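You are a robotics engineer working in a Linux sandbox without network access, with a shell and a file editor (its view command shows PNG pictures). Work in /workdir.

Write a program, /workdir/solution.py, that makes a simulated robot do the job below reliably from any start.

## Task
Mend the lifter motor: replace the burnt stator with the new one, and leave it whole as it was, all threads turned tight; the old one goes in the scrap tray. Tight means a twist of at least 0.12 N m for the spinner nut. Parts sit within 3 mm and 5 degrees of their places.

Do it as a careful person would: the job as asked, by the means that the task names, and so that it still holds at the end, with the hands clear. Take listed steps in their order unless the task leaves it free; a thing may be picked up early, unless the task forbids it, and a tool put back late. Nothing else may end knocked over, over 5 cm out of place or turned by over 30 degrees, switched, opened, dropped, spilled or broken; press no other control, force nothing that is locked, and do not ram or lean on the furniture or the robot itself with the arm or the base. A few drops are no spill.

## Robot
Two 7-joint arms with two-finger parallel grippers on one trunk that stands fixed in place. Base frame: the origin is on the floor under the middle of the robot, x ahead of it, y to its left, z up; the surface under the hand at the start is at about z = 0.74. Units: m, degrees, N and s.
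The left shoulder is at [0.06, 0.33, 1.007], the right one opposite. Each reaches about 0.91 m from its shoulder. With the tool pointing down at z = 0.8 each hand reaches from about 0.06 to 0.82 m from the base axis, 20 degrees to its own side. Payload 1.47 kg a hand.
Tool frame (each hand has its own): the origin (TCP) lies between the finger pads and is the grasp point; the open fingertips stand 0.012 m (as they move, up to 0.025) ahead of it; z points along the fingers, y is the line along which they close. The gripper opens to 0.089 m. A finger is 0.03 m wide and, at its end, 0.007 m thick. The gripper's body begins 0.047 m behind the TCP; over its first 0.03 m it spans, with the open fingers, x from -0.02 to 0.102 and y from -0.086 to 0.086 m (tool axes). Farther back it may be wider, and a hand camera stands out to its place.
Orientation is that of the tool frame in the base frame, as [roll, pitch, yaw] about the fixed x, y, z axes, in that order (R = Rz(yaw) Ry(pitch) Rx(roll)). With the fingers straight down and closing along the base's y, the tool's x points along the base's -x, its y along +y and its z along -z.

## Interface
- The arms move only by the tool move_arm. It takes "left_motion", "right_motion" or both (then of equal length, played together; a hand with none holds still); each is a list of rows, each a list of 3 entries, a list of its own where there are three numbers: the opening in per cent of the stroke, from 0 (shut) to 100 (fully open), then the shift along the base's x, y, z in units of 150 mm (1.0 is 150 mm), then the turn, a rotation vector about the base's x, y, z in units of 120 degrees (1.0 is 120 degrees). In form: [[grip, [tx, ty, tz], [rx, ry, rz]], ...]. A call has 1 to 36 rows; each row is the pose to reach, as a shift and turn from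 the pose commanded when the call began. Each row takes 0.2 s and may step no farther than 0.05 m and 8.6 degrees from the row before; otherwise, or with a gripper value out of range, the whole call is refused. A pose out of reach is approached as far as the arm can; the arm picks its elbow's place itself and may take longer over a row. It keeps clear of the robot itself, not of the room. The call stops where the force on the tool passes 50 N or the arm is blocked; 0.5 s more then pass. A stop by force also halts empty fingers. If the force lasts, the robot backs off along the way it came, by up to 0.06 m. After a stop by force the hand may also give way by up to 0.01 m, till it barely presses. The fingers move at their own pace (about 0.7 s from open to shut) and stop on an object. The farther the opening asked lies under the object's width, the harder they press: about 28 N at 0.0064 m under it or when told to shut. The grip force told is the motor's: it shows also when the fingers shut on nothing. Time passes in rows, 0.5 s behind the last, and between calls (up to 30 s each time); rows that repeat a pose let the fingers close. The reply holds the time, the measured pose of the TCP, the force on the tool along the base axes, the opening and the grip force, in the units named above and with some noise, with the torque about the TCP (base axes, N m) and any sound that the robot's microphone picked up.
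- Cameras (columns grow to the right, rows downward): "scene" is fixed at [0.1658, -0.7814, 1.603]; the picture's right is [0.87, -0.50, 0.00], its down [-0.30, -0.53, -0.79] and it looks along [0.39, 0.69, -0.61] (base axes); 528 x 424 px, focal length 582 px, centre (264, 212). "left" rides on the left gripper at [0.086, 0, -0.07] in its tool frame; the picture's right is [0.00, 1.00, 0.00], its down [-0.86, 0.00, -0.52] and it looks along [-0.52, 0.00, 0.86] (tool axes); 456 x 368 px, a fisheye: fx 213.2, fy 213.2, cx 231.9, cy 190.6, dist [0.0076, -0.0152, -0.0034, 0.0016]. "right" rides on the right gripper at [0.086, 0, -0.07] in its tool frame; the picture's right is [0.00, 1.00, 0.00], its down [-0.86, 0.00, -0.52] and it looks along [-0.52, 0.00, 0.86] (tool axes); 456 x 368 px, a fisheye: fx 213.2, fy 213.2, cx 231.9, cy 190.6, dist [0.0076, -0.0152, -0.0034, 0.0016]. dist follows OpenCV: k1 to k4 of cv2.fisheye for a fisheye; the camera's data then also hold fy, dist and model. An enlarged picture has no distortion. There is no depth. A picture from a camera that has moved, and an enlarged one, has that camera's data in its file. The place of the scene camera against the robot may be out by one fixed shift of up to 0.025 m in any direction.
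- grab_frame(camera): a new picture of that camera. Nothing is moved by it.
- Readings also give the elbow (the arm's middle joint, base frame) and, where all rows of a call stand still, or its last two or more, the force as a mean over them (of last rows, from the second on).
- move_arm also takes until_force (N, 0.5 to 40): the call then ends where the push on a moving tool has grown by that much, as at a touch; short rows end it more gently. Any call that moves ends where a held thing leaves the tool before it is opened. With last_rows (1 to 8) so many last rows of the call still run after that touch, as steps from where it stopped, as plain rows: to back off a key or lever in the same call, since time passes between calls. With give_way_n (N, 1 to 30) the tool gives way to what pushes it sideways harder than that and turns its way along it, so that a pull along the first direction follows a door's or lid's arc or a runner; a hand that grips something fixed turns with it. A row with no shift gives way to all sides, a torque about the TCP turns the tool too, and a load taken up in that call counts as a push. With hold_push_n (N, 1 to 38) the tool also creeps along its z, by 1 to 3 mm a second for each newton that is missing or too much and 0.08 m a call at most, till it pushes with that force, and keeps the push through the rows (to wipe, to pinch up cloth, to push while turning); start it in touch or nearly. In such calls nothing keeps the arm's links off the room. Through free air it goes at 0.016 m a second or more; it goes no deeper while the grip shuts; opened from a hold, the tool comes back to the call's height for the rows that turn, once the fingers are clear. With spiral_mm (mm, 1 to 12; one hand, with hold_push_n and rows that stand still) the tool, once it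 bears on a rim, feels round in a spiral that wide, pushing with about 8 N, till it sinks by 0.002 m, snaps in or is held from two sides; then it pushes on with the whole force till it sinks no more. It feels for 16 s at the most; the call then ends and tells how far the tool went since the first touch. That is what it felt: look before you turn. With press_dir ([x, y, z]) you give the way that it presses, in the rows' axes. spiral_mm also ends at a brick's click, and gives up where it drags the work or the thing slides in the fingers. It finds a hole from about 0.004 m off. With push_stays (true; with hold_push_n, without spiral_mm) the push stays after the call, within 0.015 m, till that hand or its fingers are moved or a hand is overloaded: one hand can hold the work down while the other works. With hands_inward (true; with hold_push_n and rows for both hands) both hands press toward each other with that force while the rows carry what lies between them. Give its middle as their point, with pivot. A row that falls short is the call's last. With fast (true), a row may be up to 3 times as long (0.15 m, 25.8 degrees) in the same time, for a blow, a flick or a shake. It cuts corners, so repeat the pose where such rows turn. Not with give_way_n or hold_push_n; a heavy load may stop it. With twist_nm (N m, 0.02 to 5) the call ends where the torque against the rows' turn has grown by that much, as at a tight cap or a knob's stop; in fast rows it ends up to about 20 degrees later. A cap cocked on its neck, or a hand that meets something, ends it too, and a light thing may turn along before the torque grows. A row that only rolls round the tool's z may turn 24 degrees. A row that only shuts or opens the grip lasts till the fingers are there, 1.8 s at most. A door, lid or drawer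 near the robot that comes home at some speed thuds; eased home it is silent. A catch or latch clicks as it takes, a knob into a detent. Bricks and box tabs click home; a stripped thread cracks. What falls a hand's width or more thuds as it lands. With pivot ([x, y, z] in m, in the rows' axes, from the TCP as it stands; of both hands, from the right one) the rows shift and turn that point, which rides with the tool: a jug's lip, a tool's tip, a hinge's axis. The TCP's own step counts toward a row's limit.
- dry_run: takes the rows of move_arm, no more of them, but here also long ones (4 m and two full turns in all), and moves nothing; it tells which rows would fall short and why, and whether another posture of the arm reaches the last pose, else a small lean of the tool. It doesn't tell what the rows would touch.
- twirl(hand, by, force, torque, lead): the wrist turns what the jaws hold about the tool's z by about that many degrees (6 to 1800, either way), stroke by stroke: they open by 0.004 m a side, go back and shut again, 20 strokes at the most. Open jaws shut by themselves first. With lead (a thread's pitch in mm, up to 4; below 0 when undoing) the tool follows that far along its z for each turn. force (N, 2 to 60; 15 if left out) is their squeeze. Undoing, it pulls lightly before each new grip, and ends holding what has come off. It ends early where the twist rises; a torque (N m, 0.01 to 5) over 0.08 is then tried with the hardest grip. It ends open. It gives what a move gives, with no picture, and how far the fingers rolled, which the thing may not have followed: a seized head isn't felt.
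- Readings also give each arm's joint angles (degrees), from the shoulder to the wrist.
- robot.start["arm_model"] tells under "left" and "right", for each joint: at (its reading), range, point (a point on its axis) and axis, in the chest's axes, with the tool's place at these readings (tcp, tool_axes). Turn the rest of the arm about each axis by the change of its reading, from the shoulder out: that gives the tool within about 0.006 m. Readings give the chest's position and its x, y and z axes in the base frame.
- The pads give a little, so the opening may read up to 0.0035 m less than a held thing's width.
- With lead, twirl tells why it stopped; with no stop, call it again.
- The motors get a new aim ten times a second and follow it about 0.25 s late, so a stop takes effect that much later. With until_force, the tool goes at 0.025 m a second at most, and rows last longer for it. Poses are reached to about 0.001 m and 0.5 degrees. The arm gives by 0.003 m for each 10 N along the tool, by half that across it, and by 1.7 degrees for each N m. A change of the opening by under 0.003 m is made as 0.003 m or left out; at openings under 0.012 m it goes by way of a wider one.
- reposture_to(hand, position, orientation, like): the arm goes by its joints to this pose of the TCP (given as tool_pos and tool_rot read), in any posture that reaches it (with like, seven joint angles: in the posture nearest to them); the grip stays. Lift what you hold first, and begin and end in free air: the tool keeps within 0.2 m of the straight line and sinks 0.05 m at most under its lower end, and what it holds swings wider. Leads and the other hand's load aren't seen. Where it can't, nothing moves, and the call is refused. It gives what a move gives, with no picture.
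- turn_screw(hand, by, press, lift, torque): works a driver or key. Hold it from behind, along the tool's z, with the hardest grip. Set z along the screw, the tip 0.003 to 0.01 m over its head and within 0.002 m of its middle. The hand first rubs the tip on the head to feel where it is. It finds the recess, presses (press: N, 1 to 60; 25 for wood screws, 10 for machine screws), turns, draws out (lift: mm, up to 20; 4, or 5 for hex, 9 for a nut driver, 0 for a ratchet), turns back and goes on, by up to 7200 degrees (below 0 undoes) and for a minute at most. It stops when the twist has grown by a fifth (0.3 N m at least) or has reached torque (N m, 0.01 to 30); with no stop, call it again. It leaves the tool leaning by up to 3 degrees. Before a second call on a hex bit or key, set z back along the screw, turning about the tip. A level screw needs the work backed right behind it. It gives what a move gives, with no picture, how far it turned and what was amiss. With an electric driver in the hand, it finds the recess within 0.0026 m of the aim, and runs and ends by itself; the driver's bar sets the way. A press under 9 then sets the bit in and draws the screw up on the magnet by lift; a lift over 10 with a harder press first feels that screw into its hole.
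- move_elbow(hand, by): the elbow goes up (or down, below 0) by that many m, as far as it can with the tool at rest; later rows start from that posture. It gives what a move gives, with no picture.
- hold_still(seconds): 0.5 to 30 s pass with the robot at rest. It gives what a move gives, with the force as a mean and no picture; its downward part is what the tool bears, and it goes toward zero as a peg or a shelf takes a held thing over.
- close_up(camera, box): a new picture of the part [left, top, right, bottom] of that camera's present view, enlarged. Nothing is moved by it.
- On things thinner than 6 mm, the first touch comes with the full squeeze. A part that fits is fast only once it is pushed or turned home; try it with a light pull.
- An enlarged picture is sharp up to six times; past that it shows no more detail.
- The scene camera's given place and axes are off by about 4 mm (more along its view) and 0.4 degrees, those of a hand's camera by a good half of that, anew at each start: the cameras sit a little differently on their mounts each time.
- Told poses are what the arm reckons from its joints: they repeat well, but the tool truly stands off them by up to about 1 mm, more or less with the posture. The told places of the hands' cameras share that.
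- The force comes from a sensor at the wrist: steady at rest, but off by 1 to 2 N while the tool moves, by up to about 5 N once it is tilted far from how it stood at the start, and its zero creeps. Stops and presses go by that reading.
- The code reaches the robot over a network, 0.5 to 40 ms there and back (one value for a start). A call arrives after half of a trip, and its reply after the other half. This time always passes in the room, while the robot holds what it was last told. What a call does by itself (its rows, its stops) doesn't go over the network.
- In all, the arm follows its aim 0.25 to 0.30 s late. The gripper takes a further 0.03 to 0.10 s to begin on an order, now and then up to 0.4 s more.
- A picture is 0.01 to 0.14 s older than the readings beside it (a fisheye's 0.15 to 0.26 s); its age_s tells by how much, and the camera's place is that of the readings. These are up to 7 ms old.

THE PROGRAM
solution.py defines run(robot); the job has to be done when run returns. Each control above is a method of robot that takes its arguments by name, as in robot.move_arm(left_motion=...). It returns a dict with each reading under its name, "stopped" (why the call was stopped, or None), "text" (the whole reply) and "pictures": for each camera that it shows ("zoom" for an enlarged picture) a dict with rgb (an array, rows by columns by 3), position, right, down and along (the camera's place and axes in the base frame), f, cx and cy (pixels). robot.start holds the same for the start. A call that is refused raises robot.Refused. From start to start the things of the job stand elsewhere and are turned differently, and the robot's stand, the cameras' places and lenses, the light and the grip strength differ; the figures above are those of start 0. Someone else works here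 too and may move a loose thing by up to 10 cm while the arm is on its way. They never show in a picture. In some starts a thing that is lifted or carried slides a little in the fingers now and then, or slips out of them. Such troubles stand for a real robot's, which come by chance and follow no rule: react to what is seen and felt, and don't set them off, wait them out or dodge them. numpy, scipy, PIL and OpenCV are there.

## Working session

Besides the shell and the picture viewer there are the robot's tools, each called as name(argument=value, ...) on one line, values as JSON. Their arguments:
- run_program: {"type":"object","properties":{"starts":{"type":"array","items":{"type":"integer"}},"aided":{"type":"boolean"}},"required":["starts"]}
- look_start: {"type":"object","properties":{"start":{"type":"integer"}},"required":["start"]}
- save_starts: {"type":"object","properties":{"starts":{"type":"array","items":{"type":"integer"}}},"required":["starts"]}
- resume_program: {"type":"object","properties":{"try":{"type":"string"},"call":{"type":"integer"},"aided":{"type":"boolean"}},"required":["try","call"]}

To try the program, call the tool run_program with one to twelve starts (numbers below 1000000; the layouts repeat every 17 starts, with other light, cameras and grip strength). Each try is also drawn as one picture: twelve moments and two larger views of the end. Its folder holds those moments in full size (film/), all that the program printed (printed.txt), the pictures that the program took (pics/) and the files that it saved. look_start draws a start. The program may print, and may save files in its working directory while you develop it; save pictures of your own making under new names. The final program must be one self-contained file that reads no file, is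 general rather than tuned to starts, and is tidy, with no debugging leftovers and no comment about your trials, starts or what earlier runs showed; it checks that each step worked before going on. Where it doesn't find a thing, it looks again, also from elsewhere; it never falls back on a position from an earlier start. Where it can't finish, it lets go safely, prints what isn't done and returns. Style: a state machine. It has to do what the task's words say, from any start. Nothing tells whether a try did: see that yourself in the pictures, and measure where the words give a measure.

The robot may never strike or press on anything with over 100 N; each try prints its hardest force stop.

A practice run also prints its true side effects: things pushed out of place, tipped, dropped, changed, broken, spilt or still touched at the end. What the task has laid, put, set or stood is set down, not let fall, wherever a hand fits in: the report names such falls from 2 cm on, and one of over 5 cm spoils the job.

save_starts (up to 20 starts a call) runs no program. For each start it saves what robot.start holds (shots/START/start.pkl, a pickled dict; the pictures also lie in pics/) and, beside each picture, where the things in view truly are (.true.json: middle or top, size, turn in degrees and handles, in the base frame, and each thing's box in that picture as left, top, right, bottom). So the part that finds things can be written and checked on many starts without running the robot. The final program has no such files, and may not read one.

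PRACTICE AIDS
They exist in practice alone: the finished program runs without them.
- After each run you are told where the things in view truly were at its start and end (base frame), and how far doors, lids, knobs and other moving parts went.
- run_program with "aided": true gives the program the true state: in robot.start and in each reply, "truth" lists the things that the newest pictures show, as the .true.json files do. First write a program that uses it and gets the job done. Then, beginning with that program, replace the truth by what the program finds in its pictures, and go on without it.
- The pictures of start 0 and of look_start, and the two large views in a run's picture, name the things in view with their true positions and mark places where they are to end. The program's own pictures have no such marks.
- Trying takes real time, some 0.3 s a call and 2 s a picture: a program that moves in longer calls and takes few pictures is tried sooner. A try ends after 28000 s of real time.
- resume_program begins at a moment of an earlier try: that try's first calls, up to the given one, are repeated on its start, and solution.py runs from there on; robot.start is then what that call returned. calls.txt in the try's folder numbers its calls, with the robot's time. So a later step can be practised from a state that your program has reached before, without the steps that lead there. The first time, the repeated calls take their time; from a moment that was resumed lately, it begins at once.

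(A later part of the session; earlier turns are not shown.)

run_program(starts=[8500,8501,8502,8503,8504,8505,8506,8507,8508,8509,8510,8511])

```text
start 8500: the program ran to its end; ended at 786 s after 285 calls; force stops 0; side effects: none; picture: runs/094_start8500/film.png
truly, at the start (base frame, m): new stator middle [0.596, -0.175, 0.761], turned 148.0 degrees; lifter propeller middle [0.64, 0.03, 0.808], turned -90.0 degrees; propeller washer middle [0.64, 0.03, 0.816], turned -90.0 degrees; motor bell middle [0.64, 0.03, 0.804], turned -90.0 degrees; spinner nut middle [0.64, 0.03, 0.832], turned -90.0 degrees; scrap tray top [0.704, -0.086, 0.758], turned 122.0 degrees; motor boom middle [0.64, 0.096, 0.774], turned -90.0 degrees; scrap tray middle [0.704, -0.086, 0.766], turned 122.0 degrees; orange crew t-shirt middle [0.399, -0.55, 0.77], its own corners (two of the hem, then the upper outer ends) [[0.321, -0.529, 0.742], [0.387, -0.579, 0.745], [0.386, -0.636, 0.741], [0.343, -0.461, 0.741]], the middle of its top edge [0.497, -0.575, 0.749], 18% lying open; motor repair board middle [0.64, 0.03, 0.755], turned -90.0 degrees
truly, at the end (base frame, m): new stator middle [0.64, 0.03, 0.785], turned 149.0 degrees; lifter propeller middle [0.64, 0.03, 0.808], turned -90.0 degrees; propeller washer middle [0.64, 0.03, 0.816], turned -97.0 degrees; motor bell middle [0.64, 0.03, 0.804], turned -89.0 degrees; spinner nut middle [0.64, 0.03, 0.832], turned -130.0 degrees; burnt stator middle [0.705, -0.085, 0.765], turned -88.0 degrees; scrap tray top [0.704, -0.086, 0.758], turned 122.0 degrees; orange crew t-shirt middle [0.399, -0.55, 0.77], its own corners (two of the hem, then the upper outer ends) [[0.321, -0.529, 0.742], [0.387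, -0.579, 0.745], [0.386, -0.636, 0.741], [0.343, -0.461, 0.741]], the middle of its top edge [0.497, -0.575, 0.749], 18% lying open; motor boom middle [0.64, 0.095, 0.774], turned -90.0 degrees; video plug middle [0.453, 0.658, 0.746], turned 90.0 degrees; scrap tray middle [0.704, -0.086, 0.766], turned 122.0 degrees; motor repair board middle [0.64, 0.03, 0.755], turned -90.0 degrees
The motor is mended, and the burnt stator lies in the scrap tray.

start 8501: the program ran to its end; ended at 921 s after 326 calls; force stops 0; side effects: none; picture: runs/094_start8501/film.png
truly, at the start (base frame, m): new stator middle [0.708, 0.103, 0.761], turned 44.0 degrees; lifter propeller middle [0.74, 0.18, 0.808], turned -90.0 degrees; propeller washer middle [0.74, 0.18, 0.816], turned -90.0 degrees; motor bell middle [0.74, 0.18, 0.804], turned -90.0 degrees; spinner nut middle [0.74, 0.18, 0.832], turned -90.0 degrees; scrap tray top [0.751, -0.054, 0.754], turned -57.0 degrees; motor boom middle [0.74, 0.246, 0.774], turned -90.0 degrees; scrap tray middle [0.751, -0.055, 0.762], turned -57.0 degrees; motor repair board middle [0.74, 0.18, 0.755], turned -90.0 degrees; orange crew t-shirt middle [0.498, -0.4, 0.77], its own corners (two of the hem, then the upper outer ends) [[0.421, -0.379, 0.742], [0.487, -0.429, 0.745], [0.486, -0.486, 0.741], [0.443, -0.311, 0.741]], the middle of its top edge [0.597, -0.425, 0.749], 18% lying open
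truly, at the end (base frame, m): lifter propeller middle [0.741, 0.181, 0.808], turned -90.0 degrees; propeller washer middle [0.74, 0.18, 0.816], turned -85.0 degrees; motor bell middle [0.74, 0.181, 0.804], turned -90.0 degrees; spinner nut middle [0.74, 0.181, 0.832], turned -121.0 degrees; burnt stator middle [0.752, -0.058, 0.76], turned -88.0 degrees; scrap tray top [0.751, -0.056, 0.754], turned -58.0 degrees; orange crew t-shirt middle [0.498, -0.4, 0.77], its own corners (two of the hem, then the upper outer ends) [[0.421, -0.379, 0.742], [0.487, -0.429, 0.745], [0.486, -0.486, 0.741], [0.443, -0.311, 0.741]], the middle of its top edge [0.597, -0.425, 0.749], 18% lying open; motor boom middle [0.74, 0.246, 0.774], turned -90.0 degrees; motor repair board middle [0.74, 0.18, 0.755], turned -90.0 degrees
The motor is mended, and the burnt stator lies in the scrap tray.

start 8502: the program ran to its end; ended at 953 s after 323 calls; force stops 0; side effects: none; picture: runs/094_start8502/film.png
truly, at the start (base frame, m): new stator middle [0.689, -0.028, 0.761], turned -99.0 degrees; lifter propeller middle [0.69, 0.08, 0.808], turned -90.0 degrees; propeller washer middle [0.69, 0.08, 0.816], turned -90.0 degrees; motor bell middle [0.69, 0.08, 0.804], turned -90.0 degrees; spinner nut middle [0.69, 0.08, 0.832], turned -90.0 degrees; scrap tray top [0.784, 0.0, 0.758], turned -147.0 degrees
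truly, at the end (base frame, m): lifter propeller middle [0.69, 0.08, 0.808], turned -89.0 degrees; propeller washer middle [0.69, 0.08, 0.816], turned -80.0 degrees; motor bell middle [0.69, 0.08, 0.804], turned -150.0 degrees; spinner nut middle [0.69, 0.08, 0.832], turned -47.0 degrees; burnt stator middle [0.786, -0.001, 0.765], turned -117.0 degrees; scrap tray top [0.784, 0.0, 0.758], turned -147.0 degrees; orange crew t-shirt middle [0.448, -0.5, 0.77], its own corners (two of the hem, then the upper outer ends) [[0.371, -0.479, 0.742], [0.437, -0.529, 0.745], [0.436, -0.586, 0.741], [0.393, -0.411, 0.741]], the middle of its top edge [0.547, -0.525, 0.749], 18% lying open; motor boom middle [0.69, 0.145, 0.774], turned -90.0 degrees; motor repair board middle [0.69, 0.08, 0.755], turned -90.0 degrees; video plug middle [0.504, 0.708, 0.746], turned 90.0 degrees
Setback while trying to fit the bell: the bell is no longer where it was.
The motor is mended, and the burnt stator lies in the scrap tray.

start 8503: the program ran to its end; ended at 901 s after 325 calls; force stops 0; side effects: none; picture: runs/094_start8503/film.png
truly, at the start (base frame, m): new stator middle [0.682, -0.035, 0.761], turned -144.0 degrees; lifter propeller middle [0.69, 0.08, 0.808], turned -90.0 degrees; propeller washer middle [0.69, 0.08, 0.816], turned -90.0 degrees; motor bell middle [0.69, 0.08, 0.804], turned -90.0 degrees; spinner nut middle [0.69, 0.08, 0.832], turned -90.0 degrees; scrap tray top [0.773, -0.114, 0.758], turned 12.0 degrees
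truly, at the end (base frame, m): lifter propeller middle [0.69, 0.081, 0.808], turned -89.0 degrees; propeller washer middle [0.69, 0.08, 0.816], turned -81.0 degrees; motor bell middle [0.69, 0.081, 0.804], turned -90.0 degrees; spinner nut middle [0.69, 0.081, 0.832], turned -60.0 degrees; burnt stator middle [0.774, -0.113, 0.765], turned -33.0 degrees; scrap tray top [0.773, -0.114, 0.758], turned 12.0 degrees; orange crew t-shirt middle [0.449, -0.5, 0.77], its own corners (two of the hem, then the upper outer ends) [[0.371, -0.479, 0.742], [0.437, -0.529, 0.745], [0.436, -0.586, 0.741], [0.393, -0.411, 0.741]], the middle of its top edge [0.547, -0.525, 0.749], 18% lying open; motor boom middle [0.69, 0.146, 0.774], turned -90.0 degrees; motor repair board middle [0.69, 0.08, 0.755], turned -90.0 degrees; video plug middle [0.503, 0.708, 0.746], turned 90.0 degrees
The motor is mended, and the burnt stator lies in the scrap tray.

start 8504: the program ran to its end; ended at 802 s after 295 calls; force stops 0; side effects: none; picture: runs/094_start8504/film.png
truly, at the start (base frame, m): new stator middle [0.72, -0.19, 0.756], turned 40.0 degrees; lifter propeller middle [0.64, 0.03, 0.808], turned -90.0 degrees; propeller washer middle [0.64, 0.03, 0.816], turned -90.0 degrees; motor bell middle [0.64, 0.03, 0.804], turned -90.0 degrees; spinner nut middle [0.64, 0.03, 0.832], turned -90.0 degrees; scrap tray top [0.735, -0.081, 0.758], turned -5.0 degrees; motor boom middle [0.64, 0.095, 0.774], turned -90.0 degrees; motor repair board middle [0.64, 0.03, 0.755], turned -90.0 degrees
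truly, at the end (base frame, m): new stator middle [0.64, 0.03, 0.785], turned 150.0 degrees; lifter propeller middle [0.641, 0.03, 0.808], turned -89.0 degrees; propeller washer middle [0.64, 0.03, 0.816], turned -98.0 degrees; motor bell middle [0.64, 0.03, 0.804], turned -90.0 degrees; spinner nut middle [0.64, 0.03, 0.832], turned -92.0 degrees; burnt stator middle [0.736, -0.081, 0.765], turned -36.0 degrees; scrap tray top [0.735, -0.081, 0.758], turned -5.0 degrees; orange crew t-shirt middle [0.398, -0.55, 0.77], its own corners (two of the hem, then the upper outer ends) [[0.321, -0.529, 0.742], [0.387, -0.579, 0.745], [0.386, -0.636, 0.741], [0.343, -0.461, 0.741]], the middle of its top edge [0.497, -0.575, 0.749], 18% lying open; motor boom middle [0.64, 0.095, 0.774], turned -90.0 degrees; video plug middle [0.454, 0.658, 0.746], turned 90.0 degrees; motor repair board middle [0.641, 0.03, 0.755], turned -90.0 degrees; scrap tray middle [0.735, -0.081, 0.766], turned -5.0 degrees
The motor is mended, and the burnt stator lies in the scrap tray.

start 8505: the program ran to its end; ended at 926 s after 331 calls; force stops 0; side effects: none; picture: runs/094_start8505/film.png
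truly, at the start (base frame, m): new stator middle [0.776, 0.071, 0.761], turned 101.0 degrees; lifter propeller middle [0.69, 0.08, 0.808], turned -90.0 degrees; propeller washer middle [0.69, 0.08, 0.816], turned -90.0 degrees; motor bell middle [0.69, 0.08, 0.804], turned -90.0 degrees; spinner nut middle [0.69, 0.08, 0.832], turned -90.0 degrees; scrap tray top [0.727, -0.155, 0.753], turned -16.0 degrees; motor boom middle [0.69, 0.146, 0.774], turned -90.0 degrees; motor repair board middle [0.69, 0.08, 0.755], turned -90.0 degrees
truly, at the end (base frame, m): new stator middle [0.69, 0.08, 0.785], turned 91.0 degrees; lifter propeller middle [0.69, 0.08, 0.808], turned -90.0 degrees; propeller washer middle [0.691, 0.08, 0.816], turned -81.0 degrees; motor bell middle [0.69, 0.08, 0.804], turned -91.0 degrees; spinner nut middle [0.69, 0.08, 0.832], turned -96.0 degrees; burnt stator middle [0.728, -0.158, 0.76], turned -45.0 degrees; scrap tray top [0.727, -0.157, 0.753], turned -15.0 degrees; orange crew t-shirt middle [0.449, -0.5, 0.77], its own corners (two of the hem, then the upper outer ends) [[0.371, -0.479, 0.742], [0.437, -0.529, 0.745], [0.436, -0.586, 0.741], [0.393, -0.411, 0.741]], the middle of its top edge [0.547, -0.525, 0.749], 18% lying open; motor boom middle [0.69, 0.146, 0.774], turned -90.0 degrees; scrap tray middle [0.727, -0.158, 0.761], turned -15.0 degrees; motor repair board middle [0.69, 0.08, 0.755], turned -90.0 degrees; video plug middle [0.503, 0.708, 0.746], turned 90.0 degrees
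The motor is mended, and the burnt stator lies in the scrap tray.

start 8506: the program ran to its end; ended at 790 s after 298 calls; force stops 0; side effects: none; picture: runs/094_start8506/film.png
truly, at the start (base frame, m): new stator middle [0.723, 0.141, 0.761], turned 149.0 degrees; lifter propeller middle [0.64, 0.13, 0.808], turned -90.0 degrees; propeller washer middle [0.64, 0.13, 0.816], turned -90.0 degrees; motor bell middle [0.64, 0.13, 0.804], turned -90.0 degrees; spinner nut middle [0.64, 0.13, 0.832], turned -90.0 degrees; scrap tray top [0.67, -0.109, 0.753], turned 133.0 degrees; motor boom middle [0.64, 0.196, 0.774], turned -90.0 degrees; scrap tray middle [0.67, -0.11, 0.761], turned 133.0 degrees; motor repair board middle [0.64, 0.13, 0.755], turned -90.0 degrees; orange crew t-shirt middle [0.399, -0.45, 0.77], its own corners (two of the hem, then the upper outer ends) [[0.321, -0.429, 0.742], [0.387, -0.479, 0.745], [0.386, -0.536, 0.741], [0.343, -0.361, 0.741]], the middle of its top edge [0.497, -0.475, 0.749], 18% lying open
truly, at the end (base frame, m): new stator middle [0.641, 0.13, 0.785], turned 120.0 degrees; lifter propeller middle [0.64, 0.131, 0.808], turned -89.0 degrees; propeller washer middle [0.64, 0.13, 0.816], turned -81.0 degrees; motor bell middle [0.64, 0.13, 0.804], turned -90.0 degrees; spinner nut middle [0.64, 0.13, 0.832], turned 22.0 degrees; burnt stator middle [0.671, -0.112, 0.76], turned -78.0 degrees; scrap tray top [0.67, -0.111, 0.753], turned 133.0 degrees; orange crew t-shirt middle [0.399, -0.45, 0.77], its own corners (two of the hem, then the upper outer ends) [[0.321, -0.429, 0.742], [0.387, -0.479, 0.745], [0.386, -0.536, 0.741], [0.343, -0.361, 0.741]], the middle of its top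 edge [0.497, -0.475, 0.749], 18% lying open; motor boom middle [0.64, 0.196, 0.774], turned -90.0 degrees; motor repair board middle [0.64, 0.13, 0.755], turned -90.0 degrees; scrap tray middle [0.67, -0.112, 0.761], turned 133.0 degrees
The motor is mended, and the burnt stator lies in the scrap tray.

start 8507: the program ran to its end; ended at 782 s after 302 calls; force stops 0; side effects: none; picture: runs/094_start8507/film.png
truly, at the start (base frame, m): new stator middle [0.745, -0.095, 0.761], turned -43.0 degrees; lifter propeller middle [0.69, 0.08, 0.808], turned -90.0 degrees; propeller washer middle [0.69, 0.08, 0.816], turned -90.0 degrees; motor bell middle [0.69, 0.08, 0.804], turned -90.0 degrees; spinner nut middle [0.69, 0.08, 0.832], turned -90.0 degrees; burnt stator middle [0.69, 0.08, 0.785], turned -90.0 degrees; scrap tray top [0.784, 0.05, 0.758], turned 30.0 degrees; motor boom middle [0.69, 0.145, 0.774], turned -90.0 degrees; motor repair board middle [0.69, 0.08, 0.755], turned -90.0 degrees; orange crew t-shirt middle [0.448, -0.5, 0.77], its own corners (two of the hem, then the upper outer ends) [[0.371, -0.479, 0.742], [0.437, -0.529, 0.745], [0.436, -0.586, 0.741], [0.393, -0.411, 0.741]], the middle of its top edge [0.547, -0.525, 0.749], 18% lying open
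truly, at the end (base frame, m): new stator middle [0.69, 0.08, 0.785], turned -30.0 degrees; lifter propeller middle [0.69, 0.081, 0.808], turned -90.0 degrees; propeller washer middle [0.69, 0.08, 0.816], turned -82.0 degrees; motor bell middle [0.69, 0.08, 0.804], turned -90.0 degrees; spinner nut middle [0.69, 0.08, 0.832], turned -61.0 degrees; burnt stator middle [0.784, 0.05, 0.765], turned -120.0 degrees; scrap tray top [0.784, 0.05, 0.758], turned 30.0 degrees; orange crew t-shirt middle [0.448, -0.5, 0.77], its own corners (two of the hem, then the upper outer ends) [[0.371, -0.479, 0.742], [0.437, -0.529, 0.745], [0.436, -0.586, 0.741], [0.393, -0.411, 0.741]], the middle of its top edge [0.547, -0.525, 0.749], 18% lying open; motor boom middle [0.69, 0.146, 0.774], turned -90.0 degrees; motor repair board middle [0.69, 0.08, 0.755], turned -90.0 degrees; video plug middle [0.504, 0.708, 0.746], turned 90.0 degrees
The motor is mended, and the burnt stator lies in the scrap tray.

start 8508: the program ran to its end; ended at 762 s after 290 calls; force stops 0; side effects: none; picture: runs/094_start8508/film.png
truly, at the start (base frame, m): new stator middle [0.605, 0.034, 0.761], turned -66.0 degrees; lifter propeller middle [0.64, 0.18, 0.808], turned -90.0 degrees; propeller washer middle [0.64, 0.18, 0.816], turned -90.0 degrees; motor bell middle [0.64, 0.18, 0.804], turned -90.0 degrees; spinner nut middle [0.64, 0.18, 0.832], turned -90.0 degrees; scrap tray top [0.713, 0.096, 0.758], turned 170.0 degrees; motor boom middle [0.64, 0.246, 0.774], turned -90.0 degrees; scrap tray middle [0.713, 0.096, 0.766], turned 170.0 degrees; motor repair board middle [0.64, 0.18, 0.755], turned -90.0 degrees; orange crew t-shirt middle [0.398, -0.4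, 0.77], its own corners (two of the hem, then the upper outer ends) [[0.321, -0.379, 0.742], [0.387, -0.429, 0.745], [0.386, -0.486, 0.741], [0.343, -0.311, 0.741]], the middle of its top edge [0.497, -0.425, 0.749], 18% lying open
truly, at the end (base frame, m): new stator middle [0.641, 0.181, 0.785], turned -60.0 degrees; lifter propeller middle [0.641, 0.181, 0.808], turned -90.0 degrees; propeller washer middle [0.641, 0.181, 0.816], turned -84.0 degrees; motor bell middle [0.64, 0.181, 0.804], turned -90.0 degrees; spinner nut middle [0.64, 0.181, 0.832], turned -23.0 degrees; burnt stator middle [0.713, 0.096, 0.765], turned -175.0 degrees; scrap tray top [0.713, 0.097, 0.758], turned 170.0 degrees; orange crew t-shirt middle [0.398, -0.4, 0.77], its own corners (two of the hem, then the upper outer ends) [[0.321, -0.379, 0.742], [0.387, -0.429, 0.745], [0.386, -0.486, 0.741], [0.343, -0.311, 0.741]], the middle of its top edge [0.497, -0.425, 0.749], 18% lying open; motor boom middle [0.64, 0.246, 0.774], turned -90.0 degrees; motor repair board middle [0.64, 0.181, 0.755], turned -90.0 degrees; scrap tray middle [0.713, 0.097, 0.766], turned 170.0 degrees
The motor is mended, and the burnt stator lies in the scrap tray.

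start 8509: the program ran to its end; ended at 853 s after 326 calls; force stops 0; side effects: none; picture: runs/094_start8509/film.png
truly, at the start (base frame, m): new stator middle [0.689, -0.152, 0.747], turned 95.0 degrees; lifter propeller middle [0.64, 0.08, 0.808], turned -90.0 degrees; propeller washer middle [0.64, 0.08, 0.816], turned -90.0 degrees; motor bell middle [0.64, 0.08, 0.804], turned -90.0 degrees; spinner nut middle [0.64, 0.08, 0.832], turned -90.0 degrees; scrap tray top [0.728, 0.124, 0.758], turned 179.0 degrees; motor boom middle [0.64, 0.146, 0.774], turned -90.0 degrees; motor repair board middle [0.64, 0.08, 0.755], turned -90.0 degrees; scrap tray middle [0.728, 0.124, 0.766], turned 179.0 degrees; orange crew t-shirt middle [0.399, -0.5, 0.77], its own corners (two of the hem, then the upper outer ends) [[0.321, -0.479, 0.742], [0.387, -0.529, 0.745], [0.386, -0.586, 0.741], [0.343, -0.411, 0.741]], the middle of its top edge [0.497, -0.525, 0.749], 18% lying open
truly, at the end (base frame, m): new stator middle [0.64, 0.08, 0.785], turned 30.0 degrees; lifter propeller middle [0.64, 0.08, 0.808], turned -91.0 degrees; propeller washer middle [0.64, 0.08, 0.816], turned -99.0 degrees; motor bell middle [0.64, 0.08, 0.804], turned 149.0 degrees; spinner nut middle [0.64, 0.08, 0.832], turned -61.0 degrees; burnt stator middle [0.728, 0.123, 0.765], turned -166.0 degrees; scrap tray top [0.728, 0.124, 0.758], turned 179.0 degrees; orange crew t-shirt middle [0.399, -0.5, 0.77], its own corners (two of the hem, then the upper outer ends) [[0.321, -0.479, 0.742], [0.387, -0.529, 0.745], [0.386, -0.586, 0.741], [0.343, -0.411, 0.741]], the middle of its top edge [0.497, -0.525, 0.749], 18% lying open; motor boom middle [0.64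, 0.145, 0.774], turned -90.0 degrees; motor repair board middle [0.64, 0.08, 0.755], turned -90.0 degrees; scrap tray middle [0.728, 0.124, 0.766], turned 179.0 degrees; video plug middle [0.453, 0.708, 0.746], turned 90.0 degrees
Setback while trying to fit the bell: the bell is no longer where it was.
Setback while trying to fit the bell: the right arm fell short of its goal.
The motor is mended, and the burnt stator lies in the scrap tray.

start 8510: the program ran to its end; ended at 817 s after 307 calls; force stops 0; side effects: none; picture: runs/094_start8510/film.png
truly, at the start (base frame, m): new stator middle [0.664, -0.051, 0.761], turned 103.0 degrees; lifter propeller middle [0.69, 0.08, 0.808], turned -90.0 degrees; propeller washer middle [0.69, 0.08, 0.816], turned -90.0 degrees; motor bell middle [0.69, 0.08, 0.804], turned -90.0 degrees; spinner nut middle [0.69, 0.08, 0.832], turned -90.0 degrees; scrap tray top [0.781, 0.115, 0.758], turned -143.0 degrees; motor boom middle [0.69, 0.146, 0.774], turned -90.0 degrees; motor repair board middle [0.69, 0.08, 0.755], turned -90.0 degrees; orange crew t-shirt middle [0.449, -0.5, 0.77], its own corners (two of the hem, then the upper outer ends) [[0.371, -0.479, 0.742], [0.437, -0.529, 0.745], [0.436, -0.586, 0.741], [0.393, -0.411, 0.741]], the middle of its top edge [0.547, -0.525, 0.749], 18% lying open
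truly, at the end (base frame, m): new stator middle [0.69, 0.08, 0.785], turned 119.0 degrees; lifter propeller middle [0.691, 0.08, 0.808], turned -90.0 degrees; propeller washer middle [0.691, 0.08, 0.816], turned -84.0 degrees; motor bell middle [0.69, 0.08, 0.804], turned -90.0 degrees; spinner nut middle [0.69, 0.08, 0.832], turned -47.0 degrees; burnt stator middle [0.782, 0.115, 0.765], turned -112.0 degrees; scrap tray top [0.782, 0.115, 0.758], turned -143.0 degrees; orange crew t-shirt middle [0.449, -0.5, 0.77], its own corners (two of the hem, then the upper outer ends) [[0.371, -0.479, 0.742], [0.437, -0.529, 0.745], [0.436, -0.586, 0.741], [0.393, -0.411, 0.741]], the middle of its top edge [0.547, -0.525, 0.749], 18% lying open; motor boom middle [0.69, 0.146, 0.774], turned -90.0 degrees; motor repair board middle [0.69, 0.08, 0.755], turned -90.0 degrees; video plug middle [0.503, 0.708, 0.746], turned 90.0 degrees
The motor is mended, and the burnt stator lies in the scrap tray.

start 8511: the program ran to its end; ended at 850 s after 299 calls; force stops 0; side effects: none; picture: runs/094_start8511/film.png
truly, at the start (base frame, m): new stator middle [0.715, 0.163, 0.761], turned -23.0 degrees; lifter propeller middle [0.64, 0.18, 0.808], turned -90.0 degrees; propeller washer middle [0.64, 0.18, 0.816], turned -90.0 degrees; motor bell middle [0.64, 0.18, 0.804], turned -90.0 degrees; spinner nut middle [0.64, 0.18, 0.832], turned -90.0 degrees; scrap tray top [0.677, -0.037, 0.756], turned 179.0 degrees; scrap tray middle [0.677, -0.04, 0.763], turned 179.0 degrees; orange crew t-shirt middle [0.398, -0.4, 0.77], its own corners (two of the hem, then the upper outer ends) [[0.321, -0.379, 0.742], [0.387, -0.429, 0.745], [0.386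, -0.486, 0.741], [0.343, -0.311, 0.741]], the middle of its top edge [0.497, -0.425, 0.749], 18% lying open; motor boom middle [0.64, 0.246, 0.774], turned -90.0 degrees; motor repair board middle [0.64, 0.18, 0.755], turned -90.0 degrees
truly, at the end (base frame, m): lifter propeller middle [0.64, 0.181, 0.808], turned -89.0 degrees; propeller washer middle [0.64, 0.181, 0.816], turned -83.0 degrees; motor bell middle [0.64, 0.181, 0.804], turned -91.0 degrees; spinner nut middle [0.64, 0.181, 0.832], turned 42.0 degrees; burnt stator middle [0.676, -0.057, 0.757], turned 136.0 degrees; scrap tray top [0.677, -0.04, 0.755], turned 180.0 degrees; orange crew t-shirt middle [0.398, -0.4, 0.77], its own corners (two of the hem, then the upper outer ends) [[0.321, -0.379, 0.742], [0.387, -0.429, 0.745], [0.386, -0.486, 0.741], [0.343, -0.311, 0.741]], the middle of its top edge [0.497, -0.425, 0.749], 18% lying open; motor boom middle [0.64, 0.246, 0.774], turned -90.0 degrees; motor repair board middle [0.64, 0.181, 0.755], turned -90.0 degrees; scrap tray middle [0.677, -0.042, 0.762], turned 180.0 degrees
The motor is mended, and the burnt stator lies in the scrap tray.
```

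```bash
cd /workdir && cat dev/endview.py && python dev/endview.py 094 && ls runs/094_start8511 runs/094_start8511/film && ls runs/094_start8511/pics | tail -40 | tr '\n' ' '
```

```text
# endview.py RUN: hub side check + last nut view + last tray view of every try
exec(open('/workdir/dev/t_bev.py').read().split("if __name__")[0])
ds=[d for r in sys.argv[1:] for d in sorted(glob.glob('runs/%s_*'%r))]
R=Pool(2).map(one,ds); print([(r[0].split('start')[1],r[1] if r[1] is None else float(r[1])) for r in R])
cols=[]
for d,r in zip(ds,R):
    fs=sorted(glob.glob(d+'/pics/*zoom.png'))
    ims=[r[2] if r[2] is not None else np.zeros((90,90,3),np.uint8)]+[cv2.imread(f) for f in (fs[-3],fs[-1])]
    cols.append(np.hstack([cv2.resize(i,(140,140),interpolation=cv2.INTER_AREA) for i in ims]))
cols+=[0*cols[0]]*(-len(cols)%3)
cv2.imwrite('m.png',np.vstack([np.hstack(cols[i:i+3]) for i in range(0,len(cols),3)]))
[('8500', 0.13), ('8501', 0.17), ('8502', 0.25), ('8503', 0.13), ('8504', 0.15), ('8505', 0.28), ('8506', 0.23), ('8507', 0.22), ('8508', 0.23), ('8509', 0.18), ('8510', 0.15), ('8511', 0.23)]
runs/094_start8511:
calls.txt
film
film.png
pics
printed.txt
solution.py

runs/094_start8511/film:
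00_0s.png
01_21s.png
02_39s.png
03_63s.png
04_201s.png
05_305s.png
06_358s.png
07_420s.png
08_498s.png
09_587s.png
10_704s.png
11_850s.png
269_zoom.json 269_zoom.png 271_zoom.json 271_zoom.png 276_zoom.json 276_zoom.png 278_zoom.json 278_zoom.png 279_zoom.json 279_zoom.png 281_zoom.json 281_zoom.png 283_zoom.json 283_zoom.png 286_zoom.json 286_zoom.png 293_zoom.json 293_zoom.png 295_zoom.json 295_zoom.png 302_zoom.json 302_zoom.png 305_zoom.json 305_zoom.png 307_zoom.json 307_zoom.png 308_zoom.json 308_zoom.png 316_zoom.json 316_zoom.png 317_zoom.json 317_zoom.png 324_zoom.json 324_zoom.png 326_zoom.json 326_zoom.png 327_zoom.json 327_zoom.png 330_zoom.json 330_zoom.png 
```

View /workdir/m.png

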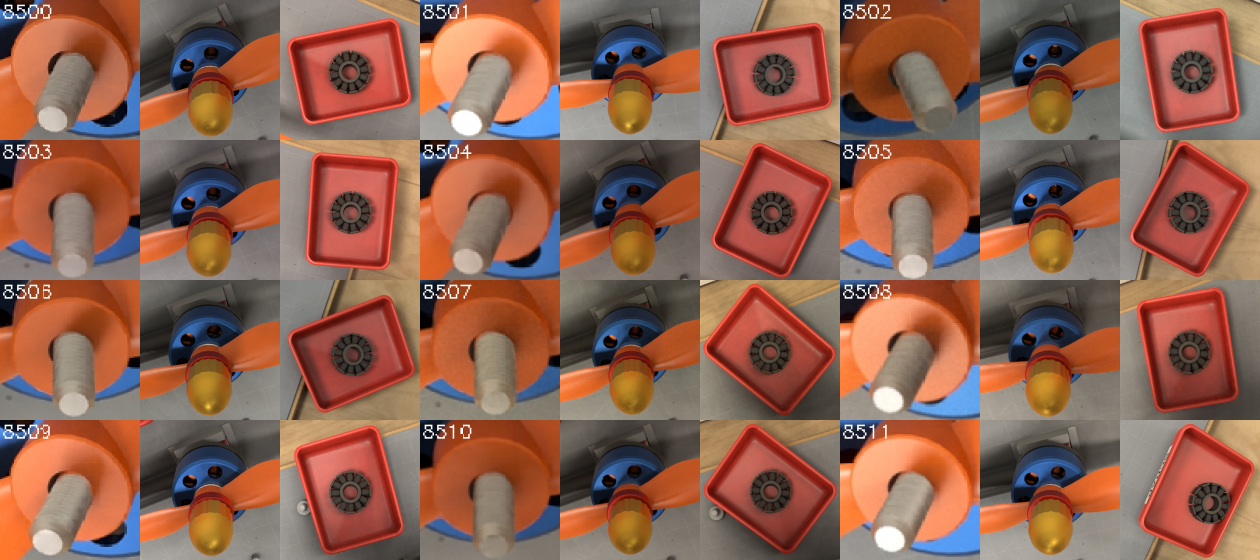

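View /workdir/runs/094_start8511/film.png

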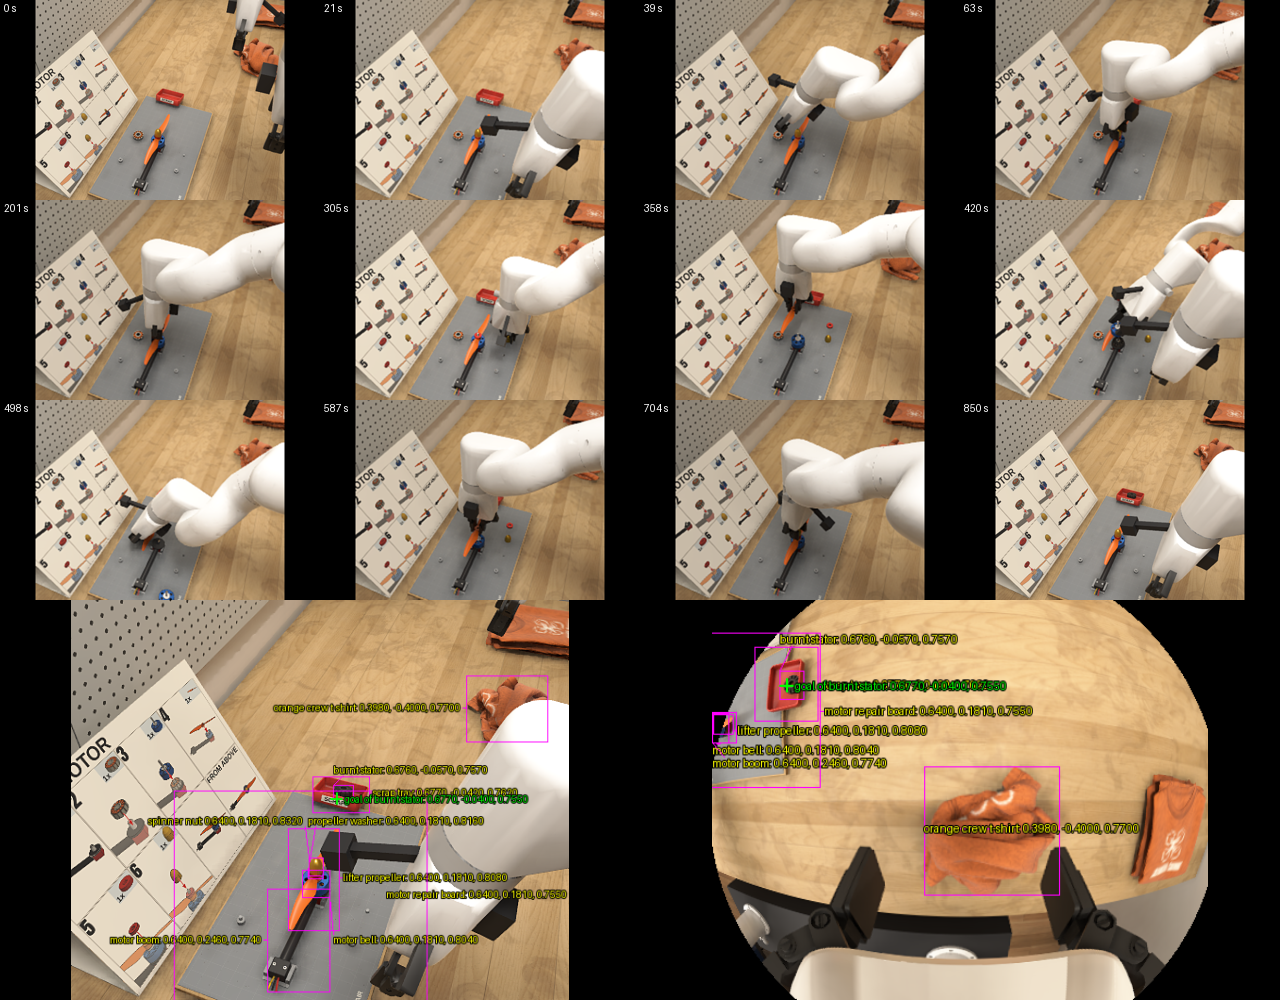

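```bash
cd /workdir && grep -n "fell short" -B22 -A6 sol/d_arm.py | sed -n 1,70p; sed -n 326,356p sol/g_job.py; head -3 runs/094_start8509/calls.txt; cut -d' ' -f4- runs/094_start8509/calls.txt | sort | uniq -c; grep -n reposture runs/094_start8509/calls.txt
```

```text
143-        if not self.is_at(goal, 2.5 * MM, 1.5):
144-            self.aim = self.pose
145-        else:
146-            self.aim = goal if options else goal + 0.3 * (self.pose.pos - goal.pos)
147-        self.cramped |= abs(wrap(self.roll(self.aim) - self.last_joint)) > 90  # the wrist has turned over
148-        return reply
149-
150-    def move(self, goal, step=0.04):
151-        """Move through free air."""
152-        if norm(goal.pos - self.aim.pos) < 0.3 * MM and norm(turn_of(goal.rot @ self.aim.rot.T)) < 0.3:
153-            return
154-        shortfalls = 0
155-        while shortfalls < 2:
156-            poses, *later = self.path(goal, step)
157-            stopped = self.play(poses)["stopped"]
158-            if stopped:
159-                raise Trouble(f"the {self.side} arm {stopped}")
160-            if not self.is_at(poses[-1], 4 * MM, 3.0):
161-                shortfalls += 1
162-            elif not later:
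163-                return
164-        self.cramped = True
165:        raise Trouble(f"the {self.side} arm fell short of its goal")
166-
167-    def relax(self):
168-        """Go home in a posture like the first one, which leaves all joints room."""
169-        with suppress(Trouble):
170-            self.move(Pose([*self.aim.pos[:2], self.home.pos[2]], self.aim.rot))
171-        angles = Rotation.from_matrix(self.home.rot).as_euler("xyz", degrees=True)
            if "snap" in self.rig.heard.rpartition("pop")[2]:
                return self.done.add(State.SNAP)
        raise Trouble("no snap is heard")

    def tighten(self, nut):
        for _ in range(5):
            plan = self.choose(nut, self.arms, CENTRED)
            self.reach(nut, plan)
            reply = plan.arm.twirl(by=1080, force=30, lead=THREAD_PITCH / MM, torque=TIGHTENING_TORQUE)
            if "torque asked for" in (reply["stopped"] or ""):
                return self.done.add(State.TIGHTEN)
        raise Trouble("the twist does not rise")

    def inspect(self, nut):
        """See that the tight nut is down on the washer, and that the tray holds the burnt stator."""
        bench = self.bench
        self.measure(self.approach_motor(), nut)
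        if bench.slackness > THREAD_LENGTH / 2:
            self.done.remove(State.TIGHTEN)
            self.unscrew(nut)
            raise Trouble("the nut stuck fast above its seat")
        tray = bench.loose.get(TRAY)
        if tray:
            floor = itertools.product(np.linspace(-0.04, 0.04, 21), np.linspace(-0.03, 0.03, 15), [0.01])
            view = self.hover(tray.pos, 0.13).look(tray.pos, 0.12)
            if view.shows(SOOT, tray(list(floor))[None]).mean() < 0.08:
                self.done.remove(State.SCRAP)
                raise Trouble("the burnt stator is not in the tray")
        self.done.add(State.INSPECT)


1 3.8 s move_arm
2 7.3 s move_arm
3 7.3 s close_up
     99 close_up
    220 move_arm
      1 reposture_to
      6 twirl
187:187 489.9 s reposture_to
```

View /workdir/runs/094_start8509/film.png

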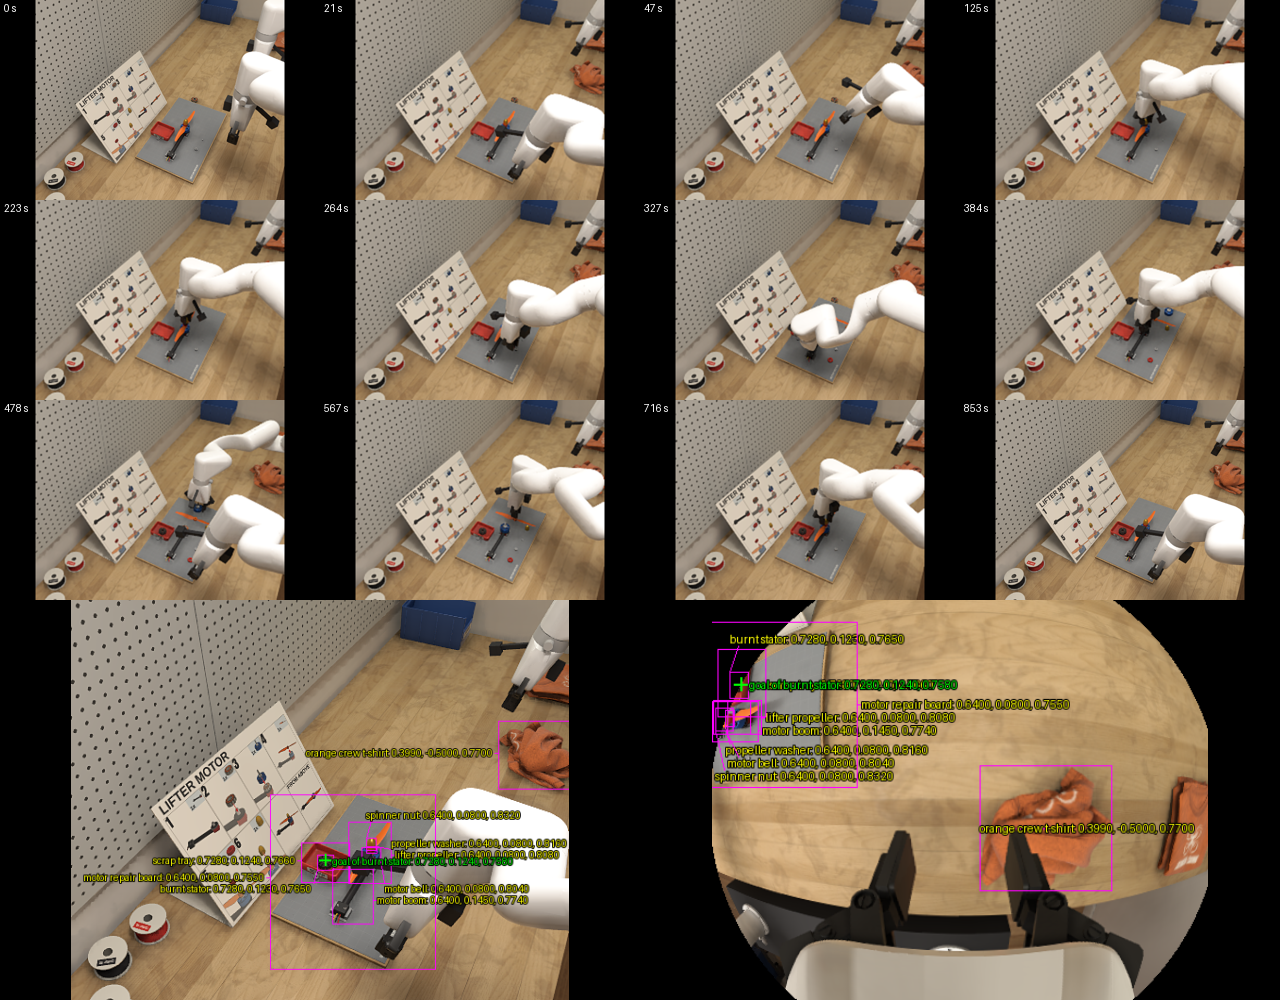

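View /workdir/runs/094_start8502/film.png

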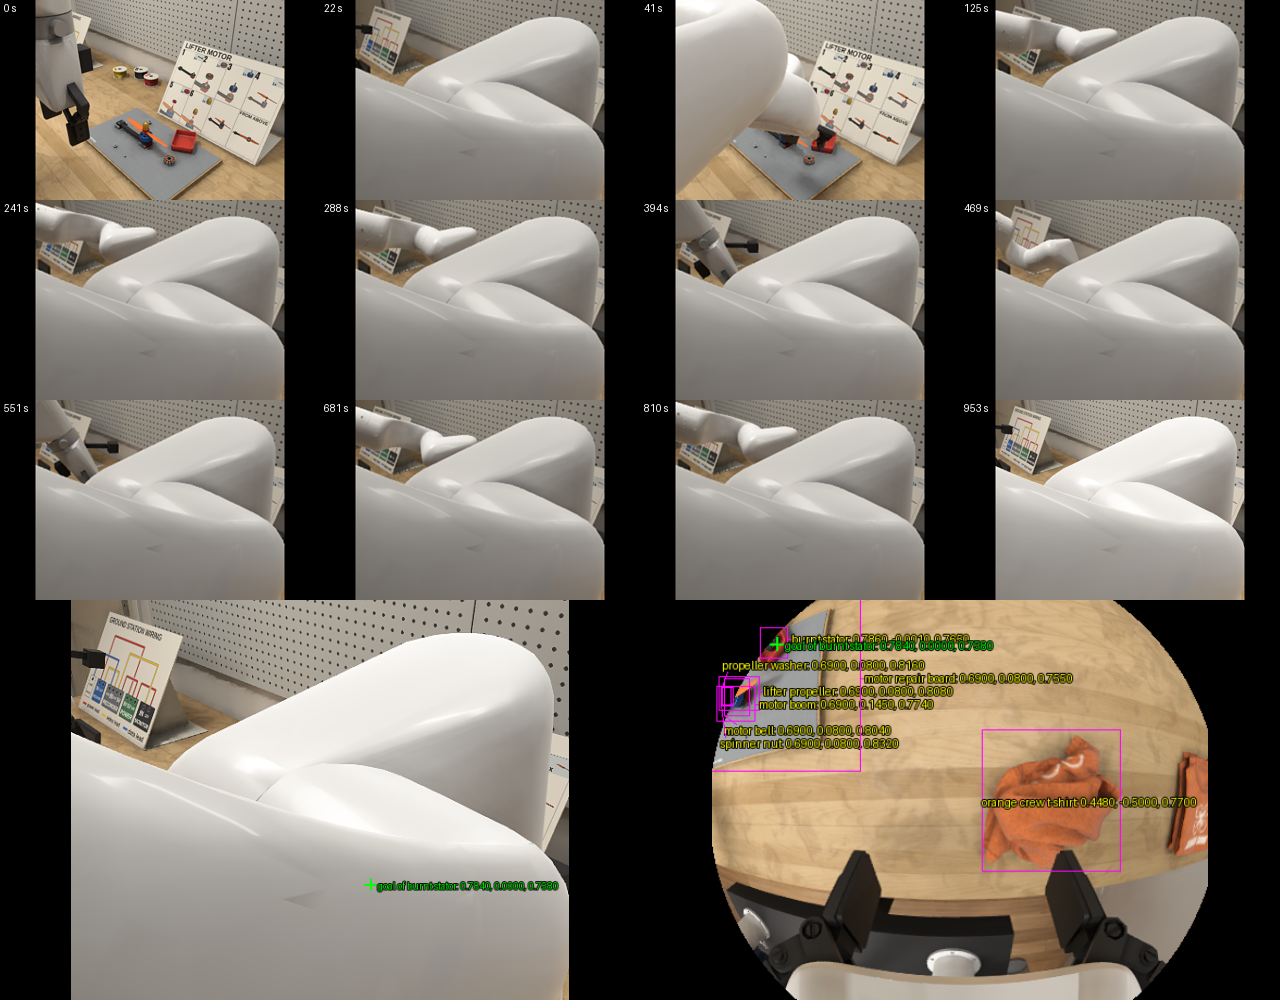

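```bash
cd /workdir && cmp solution.py runs/094_start8511/solution.py && echo "same as tested"; grep -nE "open\(|pickle|truth|imread|imwrite|np\.load|debug|TODO|start [0-9]|trial" solution.py; grep -nE "^(import|from) " solution.py; grep -n "TIGHTENING_TORQUE =" solution.py; sed -n 1,22p solution.py; tail -5 solution.py
```

```text
same as tested
7:import itertools
8:from collections import Counter, defaultdict, namedtuple
9:from contextlib import suppress
10:from copy import copy
11:from enum import Enum
13:import cv2
14:import numpy as np
15:from scipy.spatial.transform import Rotation
1654:TIGHTENING_TORQUE = 0.2
"""Mend the lifter motor: strip it, swap the burnt stator for the new one, build it up again.

The job is a state machine (class Job). Every thing is measured by fitting its outline to
enlarged pictures of the hands' cameras, just before it is touched and again once it is held.
Lengths are in metres (the parts' drawings in millimetres), angles in degrees.
"""
import itertools
from collections import Counter, defaultdict, namedtuple
from contextlib import suppress
from copy import copy
from enum import Enum

import cv2
import numpy as np
from scipy.spatial.transform import Rotation

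MM = 0.001
X, Y, UP = np.eye(3)


class Trouble(Exception):
    """A step did not work out; its state may be tried again."""
        self.done.add(State.INSPECT)


def run(robot):
    Job(robot).run()
```

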